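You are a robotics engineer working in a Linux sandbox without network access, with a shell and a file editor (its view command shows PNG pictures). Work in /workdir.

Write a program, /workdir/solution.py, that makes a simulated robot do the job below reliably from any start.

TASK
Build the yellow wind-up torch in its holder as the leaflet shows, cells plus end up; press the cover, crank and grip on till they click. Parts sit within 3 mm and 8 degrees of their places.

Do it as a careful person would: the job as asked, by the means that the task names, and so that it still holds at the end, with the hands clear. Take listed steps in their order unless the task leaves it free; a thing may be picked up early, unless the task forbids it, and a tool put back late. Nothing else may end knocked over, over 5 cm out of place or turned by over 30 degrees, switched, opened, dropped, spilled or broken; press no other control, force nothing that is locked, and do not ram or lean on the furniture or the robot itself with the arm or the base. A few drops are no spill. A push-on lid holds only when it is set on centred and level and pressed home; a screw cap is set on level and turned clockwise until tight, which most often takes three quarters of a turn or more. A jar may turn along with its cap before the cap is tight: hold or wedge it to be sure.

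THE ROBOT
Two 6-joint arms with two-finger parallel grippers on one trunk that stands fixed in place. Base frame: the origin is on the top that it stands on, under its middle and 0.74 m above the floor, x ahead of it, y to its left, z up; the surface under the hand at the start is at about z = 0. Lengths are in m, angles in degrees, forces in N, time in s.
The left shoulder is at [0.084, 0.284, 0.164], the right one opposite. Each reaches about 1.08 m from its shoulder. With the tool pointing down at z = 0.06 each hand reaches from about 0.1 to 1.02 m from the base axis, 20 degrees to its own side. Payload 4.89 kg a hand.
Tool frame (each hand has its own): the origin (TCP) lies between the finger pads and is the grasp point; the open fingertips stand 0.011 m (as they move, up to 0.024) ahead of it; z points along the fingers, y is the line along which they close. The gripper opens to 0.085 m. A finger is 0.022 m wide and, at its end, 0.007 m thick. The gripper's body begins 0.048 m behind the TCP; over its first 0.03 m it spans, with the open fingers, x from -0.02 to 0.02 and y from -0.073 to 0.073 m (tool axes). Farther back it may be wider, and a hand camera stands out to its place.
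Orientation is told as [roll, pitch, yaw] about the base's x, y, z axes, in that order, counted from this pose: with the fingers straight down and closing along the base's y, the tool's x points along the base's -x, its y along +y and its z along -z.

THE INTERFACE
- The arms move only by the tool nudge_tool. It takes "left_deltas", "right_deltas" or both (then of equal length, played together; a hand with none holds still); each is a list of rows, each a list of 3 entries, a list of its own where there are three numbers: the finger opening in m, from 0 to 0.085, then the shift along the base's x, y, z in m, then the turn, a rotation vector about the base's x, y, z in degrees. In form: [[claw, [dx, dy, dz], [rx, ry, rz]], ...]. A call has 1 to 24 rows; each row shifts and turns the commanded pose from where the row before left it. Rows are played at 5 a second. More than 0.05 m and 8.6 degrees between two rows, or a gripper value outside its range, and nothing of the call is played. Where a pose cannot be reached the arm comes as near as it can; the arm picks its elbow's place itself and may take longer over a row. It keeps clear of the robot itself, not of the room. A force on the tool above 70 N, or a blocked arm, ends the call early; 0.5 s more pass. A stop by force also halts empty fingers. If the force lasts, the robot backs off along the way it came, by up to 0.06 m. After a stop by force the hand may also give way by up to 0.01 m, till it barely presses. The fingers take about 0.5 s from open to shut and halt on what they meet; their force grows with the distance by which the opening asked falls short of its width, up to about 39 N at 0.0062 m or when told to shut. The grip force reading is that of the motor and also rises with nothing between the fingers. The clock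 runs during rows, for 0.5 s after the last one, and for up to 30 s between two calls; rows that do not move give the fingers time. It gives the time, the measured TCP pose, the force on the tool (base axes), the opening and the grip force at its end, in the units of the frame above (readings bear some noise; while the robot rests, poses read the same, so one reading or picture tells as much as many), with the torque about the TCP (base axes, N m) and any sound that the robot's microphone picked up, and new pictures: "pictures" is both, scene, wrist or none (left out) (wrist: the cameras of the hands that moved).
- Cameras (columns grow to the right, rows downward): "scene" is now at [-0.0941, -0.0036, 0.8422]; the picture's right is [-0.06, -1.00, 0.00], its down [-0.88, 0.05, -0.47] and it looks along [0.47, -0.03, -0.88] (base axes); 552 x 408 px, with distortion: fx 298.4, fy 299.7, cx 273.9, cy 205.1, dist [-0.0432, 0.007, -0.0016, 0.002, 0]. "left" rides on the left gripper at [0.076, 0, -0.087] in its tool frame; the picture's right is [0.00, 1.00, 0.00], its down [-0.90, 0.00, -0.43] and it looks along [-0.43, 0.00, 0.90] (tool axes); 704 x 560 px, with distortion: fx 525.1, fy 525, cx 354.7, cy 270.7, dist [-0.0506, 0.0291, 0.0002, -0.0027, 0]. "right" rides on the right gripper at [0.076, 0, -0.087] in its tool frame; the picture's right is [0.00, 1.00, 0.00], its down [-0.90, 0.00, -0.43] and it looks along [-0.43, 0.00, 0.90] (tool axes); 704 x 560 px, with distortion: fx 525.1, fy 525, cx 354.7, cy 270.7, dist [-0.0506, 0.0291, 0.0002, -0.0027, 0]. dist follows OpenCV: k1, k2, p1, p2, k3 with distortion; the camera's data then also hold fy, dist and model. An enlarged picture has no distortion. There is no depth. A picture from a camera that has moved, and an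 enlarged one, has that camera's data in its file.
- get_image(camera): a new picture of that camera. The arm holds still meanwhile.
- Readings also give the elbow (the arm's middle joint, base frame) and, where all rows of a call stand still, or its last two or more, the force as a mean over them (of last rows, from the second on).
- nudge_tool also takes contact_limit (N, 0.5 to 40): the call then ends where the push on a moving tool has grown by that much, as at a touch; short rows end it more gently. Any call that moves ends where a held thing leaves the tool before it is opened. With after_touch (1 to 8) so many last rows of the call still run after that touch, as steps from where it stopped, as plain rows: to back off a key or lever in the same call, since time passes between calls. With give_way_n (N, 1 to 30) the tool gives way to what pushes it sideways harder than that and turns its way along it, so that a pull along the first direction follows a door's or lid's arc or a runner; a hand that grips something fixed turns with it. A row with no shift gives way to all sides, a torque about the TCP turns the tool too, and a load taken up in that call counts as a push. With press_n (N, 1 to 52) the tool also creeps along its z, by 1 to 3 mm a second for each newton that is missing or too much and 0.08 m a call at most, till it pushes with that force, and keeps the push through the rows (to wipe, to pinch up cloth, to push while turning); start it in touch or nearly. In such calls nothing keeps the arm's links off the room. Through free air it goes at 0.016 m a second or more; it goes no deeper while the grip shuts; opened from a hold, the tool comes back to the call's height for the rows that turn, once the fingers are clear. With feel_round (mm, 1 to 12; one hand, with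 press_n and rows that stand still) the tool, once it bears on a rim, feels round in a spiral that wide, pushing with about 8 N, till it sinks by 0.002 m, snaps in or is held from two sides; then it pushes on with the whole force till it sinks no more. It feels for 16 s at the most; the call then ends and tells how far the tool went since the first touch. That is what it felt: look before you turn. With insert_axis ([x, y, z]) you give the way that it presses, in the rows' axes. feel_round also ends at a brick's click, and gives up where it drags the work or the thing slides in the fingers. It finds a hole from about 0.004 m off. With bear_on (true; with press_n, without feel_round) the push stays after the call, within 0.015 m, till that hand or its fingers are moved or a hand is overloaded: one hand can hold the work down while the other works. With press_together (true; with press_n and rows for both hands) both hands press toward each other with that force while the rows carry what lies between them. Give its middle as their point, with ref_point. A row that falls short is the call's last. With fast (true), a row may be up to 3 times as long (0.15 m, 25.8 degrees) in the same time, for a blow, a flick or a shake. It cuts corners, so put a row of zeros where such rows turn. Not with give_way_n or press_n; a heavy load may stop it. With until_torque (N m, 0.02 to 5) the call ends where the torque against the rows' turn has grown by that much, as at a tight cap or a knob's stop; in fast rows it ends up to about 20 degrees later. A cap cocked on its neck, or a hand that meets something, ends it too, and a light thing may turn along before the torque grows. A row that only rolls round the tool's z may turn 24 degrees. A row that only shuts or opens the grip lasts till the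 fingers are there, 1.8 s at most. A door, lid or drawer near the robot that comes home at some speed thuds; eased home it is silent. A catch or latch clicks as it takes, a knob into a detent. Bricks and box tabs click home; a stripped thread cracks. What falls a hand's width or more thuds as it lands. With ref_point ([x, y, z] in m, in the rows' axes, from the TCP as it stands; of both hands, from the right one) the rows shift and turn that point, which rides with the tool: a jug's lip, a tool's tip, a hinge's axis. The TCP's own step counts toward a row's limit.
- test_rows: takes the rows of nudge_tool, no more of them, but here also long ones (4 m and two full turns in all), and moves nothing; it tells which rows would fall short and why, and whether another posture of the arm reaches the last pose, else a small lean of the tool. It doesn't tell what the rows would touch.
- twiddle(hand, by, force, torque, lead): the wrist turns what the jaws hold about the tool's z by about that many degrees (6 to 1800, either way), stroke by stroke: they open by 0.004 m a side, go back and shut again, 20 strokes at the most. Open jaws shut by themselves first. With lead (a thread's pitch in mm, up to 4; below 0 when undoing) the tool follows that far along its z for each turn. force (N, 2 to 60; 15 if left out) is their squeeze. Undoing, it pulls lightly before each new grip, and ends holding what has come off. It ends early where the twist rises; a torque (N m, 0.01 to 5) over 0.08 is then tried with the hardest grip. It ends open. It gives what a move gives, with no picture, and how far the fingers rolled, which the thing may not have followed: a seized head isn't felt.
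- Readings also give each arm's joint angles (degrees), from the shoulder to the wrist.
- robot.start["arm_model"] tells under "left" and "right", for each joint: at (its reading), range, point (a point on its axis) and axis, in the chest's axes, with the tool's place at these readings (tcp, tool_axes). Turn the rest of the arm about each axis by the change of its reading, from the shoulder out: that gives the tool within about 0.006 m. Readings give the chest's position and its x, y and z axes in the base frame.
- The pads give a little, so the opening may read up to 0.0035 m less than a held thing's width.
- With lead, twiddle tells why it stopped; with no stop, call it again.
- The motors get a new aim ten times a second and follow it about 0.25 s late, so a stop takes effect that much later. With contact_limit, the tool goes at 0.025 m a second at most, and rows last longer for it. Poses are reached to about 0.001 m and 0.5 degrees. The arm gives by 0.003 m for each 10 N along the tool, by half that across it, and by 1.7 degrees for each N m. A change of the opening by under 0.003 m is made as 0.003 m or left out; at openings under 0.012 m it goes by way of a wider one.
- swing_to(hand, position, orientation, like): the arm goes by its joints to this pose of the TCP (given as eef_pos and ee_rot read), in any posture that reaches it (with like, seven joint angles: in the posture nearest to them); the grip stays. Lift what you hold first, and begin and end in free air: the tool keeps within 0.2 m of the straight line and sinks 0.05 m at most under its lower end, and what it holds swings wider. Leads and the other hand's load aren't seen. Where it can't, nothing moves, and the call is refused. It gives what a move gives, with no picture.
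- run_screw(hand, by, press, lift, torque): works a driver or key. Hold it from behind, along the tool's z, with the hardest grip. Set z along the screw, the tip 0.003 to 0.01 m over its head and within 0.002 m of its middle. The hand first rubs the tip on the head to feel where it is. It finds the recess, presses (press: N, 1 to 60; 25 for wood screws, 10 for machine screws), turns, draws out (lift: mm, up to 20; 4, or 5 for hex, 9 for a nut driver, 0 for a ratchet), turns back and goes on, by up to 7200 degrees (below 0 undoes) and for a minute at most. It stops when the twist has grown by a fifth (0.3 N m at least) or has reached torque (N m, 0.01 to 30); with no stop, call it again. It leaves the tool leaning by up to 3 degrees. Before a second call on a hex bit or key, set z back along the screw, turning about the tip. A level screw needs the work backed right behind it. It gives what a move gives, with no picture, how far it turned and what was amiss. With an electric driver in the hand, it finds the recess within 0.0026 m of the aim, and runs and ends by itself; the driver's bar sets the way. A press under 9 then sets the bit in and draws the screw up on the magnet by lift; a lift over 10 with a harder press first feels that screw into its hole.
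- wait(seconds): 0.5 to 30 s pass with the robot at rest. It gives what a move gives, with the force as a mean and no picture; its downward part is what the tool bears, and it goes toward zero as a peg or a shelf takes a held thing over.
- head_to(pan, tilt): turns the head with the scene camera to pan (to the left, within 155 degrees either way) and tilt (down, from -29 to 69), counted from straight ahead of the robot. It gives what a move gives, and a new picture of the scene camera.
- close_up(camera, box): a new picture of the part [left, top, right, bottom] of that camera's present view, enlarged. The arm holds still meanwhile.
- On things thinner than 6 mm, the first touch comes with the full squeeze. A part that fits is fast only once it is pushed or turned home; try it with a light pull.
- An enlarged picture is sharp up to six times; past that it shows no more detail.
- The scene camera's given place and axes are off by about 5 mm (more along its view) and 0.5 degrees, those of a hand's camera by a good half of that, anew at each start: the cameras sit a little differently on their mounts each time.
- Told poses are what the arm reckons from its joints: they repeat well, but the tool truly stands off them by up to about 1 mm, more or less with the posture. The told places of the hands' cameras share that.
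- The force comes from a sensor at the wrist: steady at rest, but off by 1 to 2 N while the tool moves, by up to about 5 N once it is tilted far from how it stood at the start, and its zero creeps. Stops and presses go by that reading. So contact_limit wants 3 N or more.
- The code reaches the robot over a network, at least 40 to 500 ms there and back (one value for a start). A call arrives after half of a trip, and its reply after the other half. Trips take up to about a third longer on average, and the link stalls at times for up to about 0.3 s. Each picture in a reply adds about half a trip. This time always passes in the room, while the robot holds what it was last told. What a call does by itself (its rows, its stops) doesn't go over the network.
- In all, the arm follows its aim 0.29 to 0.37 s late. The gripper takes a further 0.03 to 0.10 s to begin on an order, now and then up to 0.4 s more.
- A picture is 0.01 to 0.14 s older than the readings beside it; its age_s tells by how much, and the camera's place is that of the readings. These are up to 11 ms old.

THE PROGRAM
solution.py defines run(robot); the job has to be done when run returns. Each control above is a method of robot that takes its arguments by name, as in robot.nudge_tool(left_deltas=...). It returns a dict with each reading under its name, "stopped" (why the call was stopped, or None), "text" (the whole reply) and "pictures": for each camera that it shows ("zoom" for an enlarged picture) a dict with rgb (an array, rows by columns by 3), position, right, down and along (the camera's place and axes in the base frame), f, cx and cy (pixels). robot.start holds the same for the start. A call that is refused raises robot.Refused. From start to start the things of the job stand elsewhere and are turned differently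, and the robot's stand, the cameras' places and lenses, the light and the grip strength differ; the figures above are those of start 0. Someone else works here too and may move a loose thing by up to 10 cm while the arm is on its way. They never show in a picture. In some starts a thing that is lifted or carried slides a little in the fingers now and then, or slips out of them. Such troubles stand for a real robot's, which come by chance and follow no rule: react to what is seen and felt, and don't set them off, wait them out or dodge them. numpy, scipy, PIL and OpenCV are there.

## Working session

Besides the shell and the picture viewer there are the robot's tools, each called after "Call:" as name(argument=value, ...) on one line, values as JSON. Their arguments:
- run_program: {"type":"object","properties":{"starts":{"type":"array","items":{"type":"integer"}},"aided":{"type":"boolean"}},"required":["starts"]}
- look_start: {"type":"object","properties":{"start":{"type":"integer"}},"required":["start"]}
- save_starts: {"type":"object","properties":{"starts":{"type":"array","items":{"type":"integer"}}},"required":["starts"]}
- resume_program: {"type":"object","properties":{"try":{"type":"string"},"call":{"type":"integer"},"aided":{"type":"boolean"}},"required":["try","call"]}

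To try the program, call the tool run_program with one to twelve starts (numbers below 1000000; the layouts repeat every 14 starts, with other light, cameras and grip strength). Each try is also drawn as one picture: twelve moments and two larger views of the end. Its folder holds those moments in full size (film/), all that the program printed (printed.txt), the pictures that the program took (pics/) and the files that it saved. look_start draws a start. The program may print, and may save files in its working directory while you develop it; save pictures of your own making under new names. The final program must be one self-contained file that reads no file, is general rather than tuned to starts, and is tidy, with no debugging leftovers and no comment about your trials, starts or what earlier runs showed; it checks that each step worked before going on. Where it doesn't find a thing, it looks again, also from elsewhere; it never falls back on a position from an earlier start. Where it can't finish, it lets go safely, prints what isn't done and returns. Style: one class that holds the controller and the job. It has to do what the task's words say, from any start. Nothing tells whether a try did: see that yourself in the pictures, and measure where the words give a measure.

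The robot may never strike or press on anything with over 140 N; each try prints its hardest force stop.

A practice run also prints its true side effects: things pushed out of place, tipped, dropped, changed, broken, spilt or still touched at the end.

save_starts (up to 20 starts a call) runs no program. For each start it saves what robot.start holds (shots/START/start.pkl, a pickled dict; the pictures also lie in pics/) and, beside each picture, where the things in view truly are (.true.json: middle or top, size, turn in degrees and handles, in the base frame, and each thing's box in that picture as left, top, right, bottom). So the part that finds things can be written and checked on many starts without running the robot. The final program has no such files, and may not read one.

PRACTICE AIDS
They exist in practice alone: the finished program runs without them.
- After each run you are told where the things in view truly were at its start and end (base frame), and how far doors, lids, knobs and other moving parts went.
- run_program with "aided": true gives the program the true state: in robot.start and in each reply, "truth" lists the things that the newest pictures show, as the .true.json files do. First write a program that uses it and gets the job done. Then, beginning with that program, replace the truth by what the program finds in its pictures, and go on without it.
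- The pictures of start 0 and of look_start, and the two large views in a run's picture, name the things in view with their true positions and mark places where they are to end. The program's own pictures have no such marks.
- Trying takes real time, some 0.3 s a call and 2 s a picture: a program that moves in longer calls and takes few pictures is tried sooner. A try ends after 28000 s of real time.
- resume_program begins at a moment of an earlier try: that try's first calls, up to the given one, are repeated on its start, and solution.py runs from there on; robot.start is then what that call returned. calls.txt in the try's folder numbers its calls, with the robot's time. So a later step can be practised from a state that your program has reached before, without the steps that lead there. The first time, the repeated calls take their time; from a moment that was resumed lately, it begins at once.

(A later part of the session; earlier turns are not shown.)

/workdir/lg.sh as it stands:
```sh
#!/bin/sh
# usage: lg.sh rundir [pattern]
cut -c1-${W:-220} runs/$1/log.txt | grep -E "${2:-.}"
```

```bash
cd /workdir
cat runs/031_start81/printed.txt; tail -3 runs/031_start81/log.txt | cut -c1-150; for s in 70 71 73 74 75 76 77 78 79 80 82; do echo "--- $s"; W=130 ./lg.sh 031_start$s 'DROPPED|LOST|found|NOT SECURE|take failed|real time|Trace' | sed 's/guided//; s/ DROPPED/ D/' | cut -c1-75 | tr '\n' '|' ; echo; done
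```

```text
50   4 calibrate holder score 0.75 [165.3 -10.4 -0.0 y-89.9 t0.0]
50   5 calibrate holder score 0.78 [165.3 -10.5 -0.1 y-89.9 t0.1]
50 mount [0.1 -1.7 -3.4 y0.0 t0.2] holder [165.2 -10.4 0.0 y-89.9 t0.0]
--- 70
121 D case [180.6 32.0 42.8 y-88.8 t0.4]|138 found case [220.0 67.9 9.0 y-80.1 t18.2]  None|170 real time 376 cpu 52 {'swing_to': (10, 22), 'head_to': (1, 2), 'close_u|
--- 71
180 D cell 2 [151.1 56.4 50.0 y-33.1 t0.3]|306 found cell 2 [151.4 141.5 7.1 y-90.2 t89.2]  None|367 found cell 2 [268.0 8.4 7.1 y-90.4 t89.1]  None|438 found cell 2 [270.4 13.9 0.0 y0.0 t0.0]  None|603 D white gear [124.7 63.1 50.5 y27.0 t0.4]|622 found white gear [92.0 83.3 0.0 y0.0 t0.0]  None|823 D board [154.0 -56.6 67.4 y87.0 t0.4]|852 found board [74.8 -47.3 4.0 y-0.8 t88.5]  None|926 found board [269.9 -17.7 0.0 y-89.9 t0.0]  None|1103 D reflector [138.0 -143.8 58.0 y-91.8 t0.4]|1117 found reflector [155.1 -193.1 0.0 y-84.6 t0.0]  None|1385 D grip [190.0 -67.8 69.1 y58.4 t0.3]|1397 found grip [212.1 -97.3 7.7 y0.0 t0.0]  None|1473 real time 1826 cpu 250 {'swing_to': (54, 69), 'head_to': (2, 3), 'clos|
--- 73
104 D case [210.2 84.8 45.4 y-90.5 t0.3]|118 found case [225.0 119.7 5.9 y-86.0 t11.5]  None|206 LOST cell 1 0.0 [255.8 118.1 49.1 y0.5 t0.1]|226 found cell 1 [265.2 133.7 7.1 y-91.8 t88.6]  None|293 found cell 1 [270.7 6.5 0.0 y0.0 t0.0]  None|419 D cell 3 [135.5 26.2 50.8 y41.0 t0.5]|440 found cell 3 [119.6 62.5 8.1 y0.0 t0.0]  None|666 D blue gear [128.2 47.5 50.7 y-24.0 t0.1]|688 found blue gear [101.5 77.9 0.0 y0.0 t0.0]  None|897 D button [164.6 -50.9 67.4 y100.0 t0.3]|991 found button [258.7 -38.7 5.1 y147.9 t90.3]  None|1061 found button [267.0 6.2 0.0 y0.0 t0.0]  None|1244 D cover [190.9 -33.3 67.6 y-123.0 t0.4]|1264 found cover [272.5 -123.5 0.0 y-120.1 t0.0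]  None|1306 found cover [271.1 -122.4 1.6 y-120.1 t3.1]  None|1362 found cover [270.7 -122.3 1.8 y-120.1 t3.6]  None|1406 found cover [255.1 -150.5 27.3 y-120.1 t179.7]  None|1465 found cover [263.9 -135.5 27.2 y59.9 t179.8]  None|1560 found cover [338.2 -81.6 3.0 y120.3 t0.0]  None|1778 found cover [308.9 -138.8 27.2 y-59.8 t179.5]  None|1893 LOST cover 0.0 [290.3 -13.9 138.4 y-53.0 t91.3]|1984 found cover [282.8 144.8 27.3 y-69.0 t179.4]  None|2068 found cover [302.9 -12.6 27.3 y11.7 t179.7]  None|2144 found cover [289.6 -0.4 27.6 y-90.0 t178.8]  None|2247 found cover [300.9 -18.7 27.2 y5.8 t179.7]  None|2331 found cover [290.3 -0.7 27.2 y-89.6 t179.7]  None|2422 real time 2865 cpu 693 {'swing_to': (60, 77), 'head_to': (3, 3), 'clos|
--- 74
312 D cell 2 [155.4 2.0 51.0 y18.0 t0.3]|326 found cell 2 [148.9 -37.0 18.5 y27.5 t90.5]  None|344 real time 566 cpu 74 {'swing_to': (22, 135), 'head_to': (1, 1), 'close_|
--- 75
145 D cell 1 [181.5 -37.1 52.8 y100.1 t0.1]|163 found cell 1 [233.7 -11.0 0.0 y0.0 t0.0]  None|466 D dynamo [112.5 53.6 51.0 y13.5 t0.1]|489 found dynamo [74.3 60.6 0.0 y0.0 t0.0]  None|707 D red gear [130.3 51.4 50.4 y53.1 t0.2]|803 found red gear [89.1 82.7 16.8 y0.2 t123.4]  None|882 found red gear [267.4 -14.7 0.0 y0.0 t0.0]  None|1121 D lens [91.1 -103.6 60.6 y168.4 t0.1]|1149 found lens [90.6 -83.6 0.0 y147.1 t0.0]  None|1380 D crank [164.3 -75.3 61.4 y-61.9 t0.6]|1404 found crank [143.3 -137.3 8.0 y-1.0 t90.1]  None|1511 found crank [284.3 -20.0 0.0 y-177.7 t0.0]  None|1704 real time 2054 cpu 244 {'swing_to': (50, 73), 'head_to': (2, 3), 'clos|
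--- 76
102 D case [189.0 51.5 42.1 y-91.6 t0.3]|122 found case [210.9 87.7 8.5 y-88.5 t6.7]  None|397 D cell 3 [166.0 -4.9 51.1 y92.1 t0.1]|417 found cell 3 [162.7 23.8 21.5 y16.1 t103.9]  None|444 real time 627 cpu 69 {'swing_to': (10, 18), 'head_to': (1, 1), 'close_u|
--- 77
122 found case [31.2 -183.5 0.0 y79.1 t0.0]  None|385 LOST case 7.1 [250.9 -159.8 40.6 y179.9 t0.1]|399 found case [250.5 -156.4 0.0 y-179.5 t0.0]  None|594 found case [309.8 180.5 0.0 y89.4 t0.0]  None|816 D cell 2 [141.7 -76.7 51.1 y-46.4 t5.0]|912 found cell 2 [238.8 -132.6 7.1 y94.3 t89.4]  None|977 found cell 2 [313.6 -5.1 0.0 y0.0 t0.0]  None|1189 D white gear [151.3 -147.0 49.6 y71.9 t0.3]|1208 found white gear [155.8 -159.5 0.0 y0.0 t0.0]  None|1398 D board [135.8 51.9 67.1 y90.0 t0.5]|1698 found board [264.6 85.5 6.3 y-78.7 t83.9]  None|1750 LOST board 0.0 [259.1 22.7 54.4 y169.6 t53.7]|1918 found board [213.1 -38.2 4.1 y-123.9 t89.5]  None|1980 found board [285.4 -11.3 4.1 y-101.1 t89.7]  None|2009 LOST board 0.0 [270.7 -39.4 64.5 y-32.5 t86.4]|2025 found board [299.5 -47.5 4.2 y83.2 t90.1]  None|2082 found board [283.7 -39.4 4.1 y103.5 t89.9]  None|2139 found board [283.7 -40.4 4.0 y-175.2 t89.5]  None|2202 found board [284.0 -40.3 4.0 y168.5 t89.3]  None|2263 found board [283.5 -40.0 4.1 y-151.9 t89.7]  None|2324 found board [283.7 -40.0 4.0 y175.1 t89.3]  None|2389 found board [283.8 -39.8 4.2 y-7.1 t90.6]  None|2448 found board [283.8 -40.5 4.0 y175.1 t88.5]  None|2518 found board [232.0 -20.8 0.0 y-0.7 t0.0]  None|2714 D reflector [154.2 117.6 60.2 y87.4 t0.3]|2728 found reflector [153.9 152.8 7.5 y80.5 t89.4]  None|2828 found reflector [270.5 -37.9 0.0 y60.2 t0.0]  None|3264 real time 3655 cpu 1016 {'swing_to': (126, 135), 'head_to': (4, 5), 'c|
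--- 78
132 D cell 1 [177.7 81.8 51.3 y12.9 t0.3]|145 found cell 1 [119.2 116.8 6.8 y44.3 t77.9]  None|268 found cell 1 [278.9 5.5 7.1 y-150.5 t89.8]  None|331 found cell 1 [290.4 -15.8 0.4 y-165.3 t3.6]  None|395 take failed [-0.1 -0.1 0.4 y0.2 t0.2] [-0.1  1.   0.1]|510 found cell 2 [335.3 102.3 0.0 y0.0 t0.0]  None|637 D dynamo [177.9 70.6 50.9 y4.2 t0.4]|714 found dynamo [197.5 167.0 0.0 y0.0 t0.0]  None|884 D red gear [163.3 132.8 50.3 y22.3 t0.4]|898 found red gear [162.4 170.0 0.0 y0.0 t0.0]  None|1076 D lens [121.0 -94.7 64.3 y85.2 t0.2]|1089 found lens [98.5 -111.7 0.0 y82.8 t0.0]  None|1277 D crank [131.1 -153.7 58.5 y-44.2 t3.9]|1292 found crank [138.5 -201.5 0.0 y-100.1 t0.0]  None|1416 real time 1823 cpu 296 {'swing_to': (34, 46), 'head_to': (3, 4), 'clos|
--- 79
118 D case [163.9 -11.8 42.0 y-90.5 t0.4]|135 found case [182.8 20.9 14.1 y-94.9 t5.0]  None|544 D cell 3 [160.9 81.2 51.5 y56.3 t0.6]|564 found cell 3 [164.0 119.9 7.1 y8.2 t88.8]  None|643 found cell 3 [291.8 7.3 0.6 y-155.0 t5.1]  None|869 D blue gear [160.2 12.4 52.4 y31.3 t0.3]|1120 found blue gear [81.0 -14.7 12.1 y-11.9 t178.6]  None|1326 found blue gear [270.2 -1.5 12.6 y-12.9 t141.1]  None|1413 found blue gear [271.8 -26.6 0.0 y0.0 t0.0]  None|1646 D button [171.1 -60.5 65.3 y8.3 t0.3]|1664 found button [194.4 -89.7 8.3 y0.0 t0.0]  None|1875 D cover [122.9 -19.9 75.3 y-119.6 t0.2]|1894 found cover [130.0 -28.3 18.9 y-107.3 t26.1]  None|1943 real time 2460 cpu 643 {'swing_to': (102, 136), 'head_to': (3, 4), 'cl|
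--- 80
130 LOST cell 1 0.0 [178.2 77.2 50.4 y17.3 t0.1]|248 found cell 1 [12.3 134.2 7.1 y84.3 t89.1]  None|306 found cell 1 [270.6 -8.9 7.1 y90.4 t89.1]  None|373 found cell 1 [306.7 34.9 0.0 y0.0 t0.0]  None|452 D cell 2 [164.4 29.9 50.6 y-58.4 t0.1]|536 found cell 2 [190.7 172.8 7.1 y-80.4 t89.4]  None|612 found cell 2 [306.5 35.3 0.0 y0.0 t0.0]  None|816 D white gear [171.5 28.7 51.8 y59.4 t0.2]|833 found white gear [165.4 98.9 5.2 y88.9 t19.9]  None|1068 D board [164.0 -52.3 67.6 y89.8 t0.3]|1085 found board [106.2 -84.7 10.3 y144.5 t103.4]  None|1142 LOST board 0.0 [261.4 -4.2 73.0 y27.1 t94.1]|1158 found board [244.0 -21.4 4.1 y120.7 t90.0]  None|1209 LOST board 0.0 [278.8 -5.4 71.8 y91.4 t89.8]|1223 found board [282.6 32.6 4.0 y-115.6 t90.1]  None|1284 found board [256.0 -0.2 4.1 y-101.6 t90.0]  None|1351 found board [255.8 -0.2 4.1 y-62.6 t89.8]  None|1411 found board [255.5 0.3 4.0 y-140.6 t90.0]  None|1472 found board [255.7 -0.3 4.1 y130.0 t90.1]  None|1534 found board [255.7 0.0 4.0 y-1.3 t89.1]  None|1609 found board [255.7 0.3 4.2 y-53.0 t89.5]  None|1677 found board [255.4 -0.2 4.1 y-131.1 t90.2]  None|1733 found board [256.1 0.1 4.1 y132.6 t90.1]  None|1801 found board [255.3 0.1 4.1 y-57.1 t89.8]  None|1862 found board [255.5 0.2 4.0 y-14.3 t89.8]  None|1925 found board [255.7 -0.4 4.1 y-25.4 t89.0]  None|2017 found board [278.9 4.7 4.1 y-131.7 t89.1]  None|2073 real time 2424 cpu 472 {'swing_to': (50, 65), 'head_to': (3, 4), 'clos|
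--- 82
110 D case [205.8 43.4 44.6 y-89.0 t0.3]|125 found case [233.1 71.5 4.8 y-91.7 t9.4]  None|224 found cell 1 [168.9 150.8 0.0 y0.0 t0.0]  None|369 D cell 3 [165.4 -36.6 51.6 y129.2 t0.5]|388 found cell 3 [160.7 -17.9 11.5 y0.0 t0.0]  None|641 D blue gear [71.6 83.4 50.5 y-13.8 t0.5]|672 found blue gear [43.0 106.3 0.0 y0.0 t0.0]  None|846 LOST board 0.0 [155.0 -60.3 67.2 y-90.0 t0.4]|867 found board [111.2 -76.7 4.6 y-154.0 t87.9]  None|894 take failed [1.0 1.4 0.5 y0.1 t0.2] [-3.3 -0.3  0.9]|926 found board [110.5 -22.1 11.0 y23.1 t103.3]  None|956 real time 1154 cpu 143 {'swing_to': (32, 47), 'head_to': (1, 1), 'close|
```

```bash
cd /workdir && ls && wc -l src/*.py
```

```text
__pycache__
ba.py
build.sh
dev.py
devsol.sh
dv.py
final.py
fitdev.py
geo.py
hd.py
kin.py
lg.sh
main.py
mont.py
mv.py
par.sh
pics
rs.py
runs
shots
solution.py
src
start0
sv.py
tmp
vm.py
    65 src/10_head.py
   197 src/20_arm.py
   124 src/30_shapes.py
   161 src/35_parts.py
   304 src/40_vision.py
   124 src/45_survey.py
   171 src/47_hunt.py
    90 src/50_grasps.py
   288 src/60_motion.py
   249 src/70_seeing.py
   425 src/80_job.py
  2198 total
```

```bash
cd /workdir && cat src/80_job.py
```

```text
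    # Choosing how to hold a part

    def boxes_beside(self, name):
        return [slab(pose @ frame((KINDS[other].low + KINDS[other].high) / 2), KINDS[other].high - KINDS[other].low, 0, 4 * MM)
                for other, pose in self.poses.items() if other != name]

    def low_obstacles(self):
        """The boxes round the things on the table, and a layer over it that holds those not yet seen."""
        return [slab(frame((0.15, 0, -0.017)), (2, 2, 0.1)), *self.boxes_beside(self.held)]

    def load_spheres(self):
        if not self.held:
            return np.zeros((0, 5))
        low, high = KINDS[self.held].low, KINDS[self.held].high
        axes = [np.linspace(a + 0.003, b - 0.003, int((b - a) / 0.025) + 2) for a, b in zip(low, high)]
        points = apply(self.in_hand, list(itertools.product(*axes)))
        return np.hstack([points, np.tile((0.004, 0.05), (len(points), 1))])

    def clouds_beside(self, name):
        return np.vstack([apply(pose, KINDS[other].cloud) for other, pose in self.poses.items() if other != name])

    def finger_gaps(self, name, hands, narrowest, widest):
        """For poses of the hand, the least gap of the fingers from the table and the things beside the named one."""
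        tips, points = np.array([apply(hand, fingertips(narrowest, widest)) for hand in hands]), self.clouds_beside(name)
        low, high = tips.min(axis=(0, 1)) - (0.06, 0.06, 0.01), tips.max(axis=(0, 1)) + 0.07
        points = points[((points > low) & (points < high)).all(axis=1)]
        return np.array([finger_distances(apply(inverse(hand), points[points[:, 2] > floor - 0.01]), narrowest, widest)
                         .min(initial=floor + MM) for hand, floor in zip(hands, tips[..., 2].min(axis=1))])

    def arm_gaps(self, name, hand, states, opening):
        return self.clearance(hand, states, self.obstacles(hand), [TABLE, *self.boxes_beside(name)],
                              hand_spheres(opening), reaching=True)

    def arm_costs(self, name, hand, flipped, ways, opening):
        """For some ways of the hand to a part, how awkward they are for an arm in a posture."""
        states = np.array([[state_from_pose(hand, pose, flipped) for pose in way] for way in ways])
        gaps = self.arm_gaps(name, hand, states.reshape(-1, 6), opening).reshape(len(ways), -1).min(axis=1)
        sight = np.linspace(0, self.mounts[hand][:3, 3], 12)
        blind = slab_distances(MAST, np.array([[apply(pose, sight) for pose in way] for way in ways])).min(axis=(1, 2, 3)) < 0
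        costs = 4 * np.exp(-np.abs(gaps) / 0.008) + (states[:, 0, 5] / 150) ** 4 + 6 * blind
        for state in (state for other, state in self.shunned if other == hand):
            costs += 8 * np.exp(-np.linalg.norm((states[:, 0] - state) * STATE_WEIGHTS, axis=1) / 0.04)
        return np.where(gaps > 0, costs, np.inf)

    def shun(self, pose):
        """Makes plans avoid a pose of the working hand that did not work out."""
        self.shunned.append((self.hand, self.state_at(pose)))

    def costs(self, name, ways, narrowest, widest):
        """The same for each arm and posture, with the risk of touching other things added."""
        gaps = np.min([self.finger_gaps(name, [way[k] for way in ways], narrowest, widest) for k in (0, 2)], axis=0)
        risks = np.where(gaps > 0.3 * MM, 12 * np.exp(-np.abs(gaps) / (1.2 * MM)), np.inf)
        return {arm: risks + self.arm_costs(name, *arm, ways, widest) if gaps.max() > 0 else risks for arm in ARMS}

    def change_cost(self, hand, flipped):
        return 1.5 * flipped + 2 * (hand != self.hand or flipped != self.flipped())

    def headroom(self, name, goal):
        """How far above a pose a part is carried, so as to clear all that is built."""
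        top = max(extent(KINDS[other], self.poses[other])[1][2] for other in ["holder", *self.built])
        return max(top + 0.012, 0.042) - extent(KINDS[name], goal)[0][2]

    def way_down(self, name, goal, grasps):
        """For some grasps, the poses of the hand from a part's goal up to the height at which it is carried."""
        rises = np.linspace(0, self.headroom(name, goal), 3)
        return [[moved(goal @ grasp, rise * UP) for rise in rises] for grasp in grasps]

    @staticmethod
    def grasp_pose(hold, yaw, tilt):
        """The hand's pose in a part's frame; a leaning hand holds it near the pads' lower corner."""
        corner = 0.007 * np.clip(tilt / 20, -1, 1)
        rise = (0.011 - abs(corner)) * abs(np.sin(np.radians(tilt)))
        return frame((hold.x, 0, hold.height + rise), yaw, tilt) @ frame((-corner, 0, tip_depth(hold.width)))

    def plans(self, name, start, goals, tilts, seating=True):
        """Ways to take a part at a pose and to set it at one of some goals, the best first."""
        entry, result = KINDS[name], []
        for hold, tilt in itertools.product(entry.holds, tilts):
            yaws = range(0, 360, 10) if hold.yaw is None else (hold.yaw, hold.yaw + 180)
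            grasps = [self.grasp_pose(hold, yaw, tilt) for yaw in yaws]
            taking = self.costs(name, [way_up(start @ grasp) for grasp in grasps], hold.width, hold.width + TAKING_PLAY)
            if all(np.isinf(costs).all() for costs in taking.values()):
                continue
            for number, goal in enumerate(goals):
                leaving = self.costs(name, self.way_down(name, goal, grasps), hold.width, hold.width + LEAVING_PLAY)
                for arm, i in itertools.product(taking, range(len(grasps))):
                    j = i if entry.period else leaving[arm].argmin()
                    cost = taking[arm][i] + leaving[arm][j] + self.change_cost(*arm) + abs(tilt) / 10 + hold.cost
                    if np.isfinite(cost):
                        result.append(SimpleNamespace(
                            cost=cost, arm=arm, width=hold.width, start=start, grasp=grasps[i], flat=False,
                            goal=goal, release=goal @ grasps[j], number=number, seating=seating))
        return sorted(result, key=lambda plan: plan.cost)

    def seats(self, name):
        entry = KINDS[name]
        return turned(self.poses[entry.host] @ entry.seat, (0, 180) if entry.period == 180 else (0,))

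    def free_spots(self, name, attitude, step):
        """Poses on the table, turned in steps from an attitude, at which a part would have room; the best first."""
        entry, others, spots = KINDS[name], cKDTree(self.clouds_beside(name)[:, :2]), []
        fixed = [*MAST, *FEET, self.leaflet_slab(), slab(self.poses["holder"] @ frame((0, -0.42, 0)), (2, 0.4, 1)),
                 *bay_round(self.poses["holder"])]
        places = np.array(list(itertools.product(np.arange(0.13, 0.33, 0.02), np.arange(-0.28, 0.281, 0.02), [0])))
        for yaw in range(0, 360, step):
            pose = grounded(entry, frame(yaw=yaw) @ attitude)
            points = apply(pose, entry.cloud[::len(entry.cloud) // 150 + 1]) + places[:, None]
            rooms = np.minimum(others.query(points[..., :2], distance_upper_bound=0.05)[0],
                               slab_distances(fixed, points).min(axis=2)).min(axis=1)
            spots += [(np.hypot(place[0] - 0.26, place[1]) / 8 - min(room, 0.04), moved(pose, place))
                      for place, room in zip(places, rooms) if room > 0.014]
        return [spot for _, spot in sorted(spots, key=lambda pair: pair[0])]

    def upright_plans(self, name):
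        """Ways to take a standing part straight to its seat or, where that is awkward, first to a handier spot."""
        start, seats = self.poses[name], self.seats(name)
        options = self.plans(name, start, seats, (0,))
        if options and options[0].cost < 13:
            return options
        spots = self.free_spots(name, np.eye(4), 90 if KINDS[name].period else 360)[:8]
        onward = [(plan.cost, spot) for spot in spots for plan in self.plans(name, spot, seats, (0,))[:1]]
        onward = sorted(onward, key=lambda pair: pair[0])[:4]
        for tilts in ((0,), *TILTS):
            options += self.plans(name, start, seats, [tilt for tilt in tilts if tilt])
            for plan in self.plans(name, start, [spot for _, spot in onward], tilts, seating=False):
                plan.cost += onward[plan.number][0] + 1
                options.append(plan)
            if any(plan.cost < 13 for plan in options):
                break
        return options

    def rescue_plans(self, name):
        """Ways to pinch a part however it lies, so as to put it down in the open and nearer to upright."""
        entry, start, options, result = KINDS[name], self.poses[name], [], []
        points = apply(start, entry.cloud)
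        crowded = cKDTree(self.clouds_beside(name)).query(points)[0].min() < 0.015
        for hand, width, depth in pinches(entry, start):
            for tilt, risk, _ in settings(entry, inverse(hand) @ start, width)[:1]:
                lever = abs(apply(inverse(hand), points.mean(axis=0))[0]) / 0.01
                options.append((16 + tilt / (9 if crowded else 3) + risk + lever + 8 * MM / depth + tilt_of(hand) / 20, hand, width))
        for cost, hand, width in sorted(options, key=lambda option: option[0]):
            if any(plan.cost < cost for plan in result):
                break
            for flat in (False, True)[:1 + (tilt_of(hand) > 35)]:
                way, opening = way_up(hand, flat), width + TAKING_PLAY
                if min(finger_distances(apply(inverse(pose), points), opening, opening).min() for pose in way) > 2.5 * MM:
                    result += [SimpleNamespace(cost=cost + extra + flat + self.change_cost(*arm), arm=arm, width=width, flat=flat,
                                               start=start, grasp=inverse(start) @ hand, goal=None, seating=False)
                               for arm, (extra,) in self.costs(name, [way], width, opening).items() if np.isfinite(extra)]
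        return result

    def choose(self, name):
        options = self.upright_plans(name) if tilt_of(self.poses[name]) < UPRIGHT else []
        if not any(plan.cost < 18 for plan in options):
            options += self.rescue_plans(name)
        if not options:
            raise RuntimeError(f"no arm can get at the {name}")
        return min(options, key=lambda plan: plan.cost)

    # Handling a part

    def prepare(self, name, plan):
        """Makes sure that the hand can get to where it is to let go, and measures the seat while nothing hides it."""
        if plan.goal is None:
            return True
        above = moved(plan.release, self.headroom(name, plan.goal) * UP)
        self.opening[self.hand] = plan.width + LEAVING_PLAY
        if not self.travel(above, [plan.release]):
            self.shun(plan.release)
            return False
        if plan.seating:
            self.rest()
            self.sight_host(name)
        return True

    def take(self, name, plan):
        """Grasps a part and lifts it; tells whether it is in the hand. A part that is gone is forgotten."""
        entry, opening = KINDS[name], plan.width + TAKING_PLAY
        self.opening[self.hand] = opening
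        grasp, low, out, high = way_up(plan.start @ plan.grasp, plan.flat)
        if not self.travel(high, [out, low, grasp]):
            self.shun(grasp)
            return False
        self.rest()
        view = self.look_at(name, 0.012)
        pose, score = match_either_way(view, entry, plan.start, 0.01, 6)
        self.note(view, name, pose, score)
        if score < 0.42:
            self.shun(grasp)
            self.forget(name)
            return False
        self.poses[name] = pose if entry.period else pose @ frame(yaw=-yaw_of(inverse(plan.start) @ pose))
        grasp, low, out, high = way_up(self.poses[name] @ plan.grasp, plan.flat)
        if np.linalg.norm(difference(self.pose(), high)[1]) > 20:
            return False
        if not self.travel(high, [out, low, grasp]):
            self.shun(grasp)
            return False
        if self.glide(low, 0.005, [out], contact_limit=6) and self.glide(grasp, 0.004, contact_limit=6):
            self.set_fingers(0)
            self.say("width", self.width() * 1000, self.force())
            if abs(self.width() - plan.width + MM) < 3 * MM:
                self.sight_hold(name)
                self.nudge(self.rows_along([self.pose(), low], 0.004) + self.rows_along([low, out, high], 0.012))
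                if self.holding():
                    return True
            self.set_fingers(opening)
        self.say("take failed", inverse(grasp) @ self.pose(), self.force())
        back = [pose for pose in (low, out, high) if difference(self.pose(), pose)[0] @ (high - grasp)[:3, 3] > 0]
        self.nudge(self.rows_along([self.pose(), *back], 0.01))
        self.shun(grasp)
        self.forget(name)
        return False

    def forget(self, name):
        if name in self.poses:
            self.last_seen[name] = self.pose_of(name)
            del self.poses[name]

    def holding(self):
        """Tells whether a part is still between the fingers; one that has slipped out is forgotten."""
        if self.held and self.width() < self.held_width - 2.5 * MM:
            self.say("LOST", self.held, self.width() * 1000, self.pose_of(self.held))
            self.forget(self.held)
            self.held = None
        return bool(self.held)

    def place(self, name, plan):
        """Sets the held part at the plan's goal and lets go, but only once it is in its guides; gives how far
        above the goal it then was, or None if it did not get there."""
        entry, height = KINDS[name], self.headroom(name, plan.goal)
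        guide = entry.entry * plan.seating
        if not self.travel(moved(plan.release, height * UP), [plan.release]):
            return None
        for offset in (0, 0, MM, -MM) if plan.seating else (0,):
            self.rest()
            if not (self.holding() and self.check_hold()):
                return None
            goal = self.seats(name)[plan.number] if plan.seating else plan.goal
            aimed = moved(goal, offset * unit(self.pose()[:3, 0] * (1, 1, 0)))
            if not entry.period:
                aimed = aimed @ frame(yaw=yaw_of(inverse(goal) @ self.pose_of(name)))
            hand = aimed @ inverse(self.in_hand)
            above, near = moved(hand, height * UP), moved(hand, (guide + 3 * MM) * UP)
            if not self.has_room(name, hand, above):
                return None
            if self.glide(above) and self.glide(near, 0.005, contact_limit=6):
                if not entry.large:
                    self.aim(near, self.in_hand[:3, 3])
                self.say("  near", (inverse(goal) @ self.pose_of(name)))
                self.lower(guide + (3 if name == "button" else 5) * MM, 5)
                self.say("  low", (inverse(goal) @ self.pose_of(name)), self.force())
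                self.ease()
                if self.holding() and self.check_hold():
                    x, y, gap = self.pose_of(name)[:3, 3] - aimed[:3, 3]
                    self.say("  offset", inverse(goal) @ self.pose_of(name), self.force())
                    if gap < max(2 * MM, guide - 3 * MM) and np.hypot(x, y) < 2 * MM:
                        self.let_go(plan, goal)
                        return gap
            self.rise(above[2, 3] - self.pose()[2, 3], 0.01)
        return None

    def has_room(self, name, hand, above):
        """Tells whether the hand, with the part as it now lies in it, fits at a pose and above it."""
        opening = self.held_width + LEAVING_PLAY
        gaps = self.arm_gaps(name, self.hand, [self.state_at(hand), self.state_at(above)], opening)
        self.say("  room", gaps * 1000, self.finger_gaps(name, [hand], self.held_width, opening) * 1000)
        return gaps.min() > -0.006 and self.finger_gaps(name, [hand], self.held_width, opening)[0] > -MM

    def ease(self):
        """Takes back a push on what is under the hand, so that it does not sink when it lets go."""
        if self.force()[2] > 3:
            self.nudge([(round(self.force()[2] / STIFFNESS / MM - 0.3) * MM * UP, np.zeros(3)), STILL])

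    def let_go(self, plan, goal):
        name, self.held = self.held, None
        self.poses[name] = goal
        self.set_fingers(plan.width + LEAVING_PLAY)
        low, high = extent(KINDS[name], goal)
        self.rise(max(self.headroom(name, goal), high[2] - low[2] + 0.012), 0.01)

    def put_down(self):
        """Sets the held part on the table as near to upright as may be, where there is room for it and the hand."""
        name, width, grasp = self.held, self.held_width + MM, inverse(self.in_hand)
        best = {round(row[0] / 30): row for row in settings(KINDS[name], self.in_hand, width)[::-1]}
        goals, costs = [], []
        for tilt, risk, pitch in best.values():
            attitude = frame(pitch=pitch) @ self.in_hand
            spots = self.free_spots(name, attitude if tilt_of(attitude) > 3 else frame(yaw=yaw_of(attitude)), 30)[:400]
            goals += spots
            costs += [tilt / 3 + risk + rank / 120 for rank in range(len(spots))]
        ways = [self.way_down(name, goal, [grasp])[0] for goal in goals]
        for _ in range(5 * bool(goals)):
            totals = costs + self.arm_costs(name, self.hand, self.flipped(), ways, width + LEAVING_PLAY)
            plan = SimpleNamespace(width=width, goal=goals[totals.argmin()], release=ways[totals.argmin()][0], seating=False)
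            self.say("put down", name, plan.goal, plan.release, totals.min())
            if self.place(name, plan) is not None or not self.holding():
                break
            self.shun(plan.release)
        if self.held:
            self.lower(extent(KINDS[name], self.pose_of(name))[0][2] + 0.01, 5, 0.003)
            self.ease()
            self.let_go(SimpleNamespace(width=width), self.pose_of(name))
        if name in self.poses and tilt_of(self.poses[name]) > 0.01:
            self.forget(name)

    def press(self, name):
        """Pushes a part home with the shut fingertips; tells whether it clicked or came down to its seat."""
        entry, snaps = KINDS[name], self.snaps
        spot = apply(self.poses[name], entry.press) + tip_depth(0) * UP
        ways = [[frame(spot + rise * UP, yaw) for rise in (0, 0.012, 0.03)] for yaw in range(0, 360, 15)]
        for _ in range(5):
            cost, arm, number = min((cost + 3 * self.change_cost(*arm), arm, number)
                                    for arm, costs in self.costs(name, ways, 0, 0).items()
                                    for number, cost in enumerate(costs))
            if np.isinf(cost):
                return False
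            self.take_up(*arm)
            home, near, high = ways[number]
            self.opening[self.hand] = 0
            if self.travel(high, [home]) and self.glide(near, 0.005, contact_limit=6):
                break
            self.shun(home)
        else:
            return False
        self.lower(0.014, 6)
        for _ in range(16):
            gap, force = self.pose()[2, 3] - home[2, 3], self.force()[2]
            self.say("  press", gap * 1000, self.force(), self.snaps)
            done = self.snaps > snaps if entry.clicks else gap < 0.7 * MM
            if done or force > 56 or gap < -2.5 * MM - force * 0.05 * MM:
                break
            self.nudge([(on_grid(self.force() * (1, 1, 0) / STIFFNESS / 2, SHIFT_GRID) - 2 * MM * UP, np.zeros(3))])
        self.rise(0.03 + force / STIFFNESS, 0.01)
        self.set_fingers(0.04)
        return done or (force > 56 and gap < 0.7 * MM)

    def take_up(self, hand, flipped):
        self.use_arm(hand, flipped)
        if hand not in self.calibrated:
            self.calibrate()

    # The job

    def guided(self, name):
        """The seat in whose guides a part stands, if any, and how far above that seat it is."""
        entry = KINDS[name]
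        for seat in self.seats(name):
            offset = inverse(seat) @ self.poses[name]
            if (np.linalg.norm(offset[:2, 3]) < 2 * MM and tilt_of(offset) < 6 and offset[2, 3] < entry.entry + 2 * MM
                    and (abs(yaw_of(offset)) < 5 or not entry.period)):
                return seat, offset[2, 3]
        return None, None

    def secure(self, name, gap, snaps):
        """Presses a part that is in its guides if it is not yet home; tells whether it then sits right."""
        entry = KINDS[name]
        self.built.append(name)
        home = self.snaps > snaps if entry.clicks else gap < MM
        home = home or entry.press is None or self.press(name)
        self.say("home", home)
        if home and (entry.clicks and self.snaps > snaps or self.inspect(name)):
            return True
        self.say("NOT SECURE", name)
        self.built.remove(name)
        self.forget(name)
        return False

    def fit(self, name):
        """Carries out one step of the leaflet."""
        self.shunned, snaps, pressed = [], self.snaps, False
        for _ in range(16):
            if name not in self.poses:
                self.find(name)
                seat, gap = self.guided(name)
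                self.say("found", name, self.poses[name], "guided", gap)
                if seat is not None and gap < MM and (self.snaps > snaps or not KINDS[name].clicks):
                    self.built.append(name)
                    return
                if seat is not None and not pressed:
                    self.poses[name], pressed = seat, True
                    if self.secure(name, gap, snaps):
                        return
                    continue
            plan = self.choose(name)
            self.say("==", name, plan.arm, "cost", float(plan.cost), "seating", plan.seating, plan.grasp, plan.goal)
            self.take_up(*plan.arm)
            if not (self.prepare(name, plan) and self.take(name, plan)):
                continue
            gap, pressed = None if plan.goal is None else self.place(name, plan), False
            if gap is None and self.holding():
                if plan.goal is not None:
                    self.shun(plan.release)
                self.put_down()
            elif gap is not None and plan.seating and self.secure(name, gap, snaps):
                return
        raise RuntimeError(f"the {name} could not be fitted")

    def build(self):
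        self.park_both()
        self.get_bearings()
        for name in STEPS:
            self.keep(name)
            self.fit(name)

    def withdraw(self):
        """Sets down what is still held and takes the hands away."""
        if self.hand and self.holding():
            self.put_down()
        self.park()

    def run(self):
        for stage in (self.build, self.withdraw):
            try:
                stage()
            except (RuntimeError, self.robot.Refused) as trouble:
                self.keep("fail")
                print(f"Stopped: {trouble}.")
        missing = [name for name in STEPS if name not in self.built]
        print(f"Not fitted: {', '.join(missing)}." if missing else "The torch is built.")


def run(robot):
    TorchBuilder(robot).run()
```

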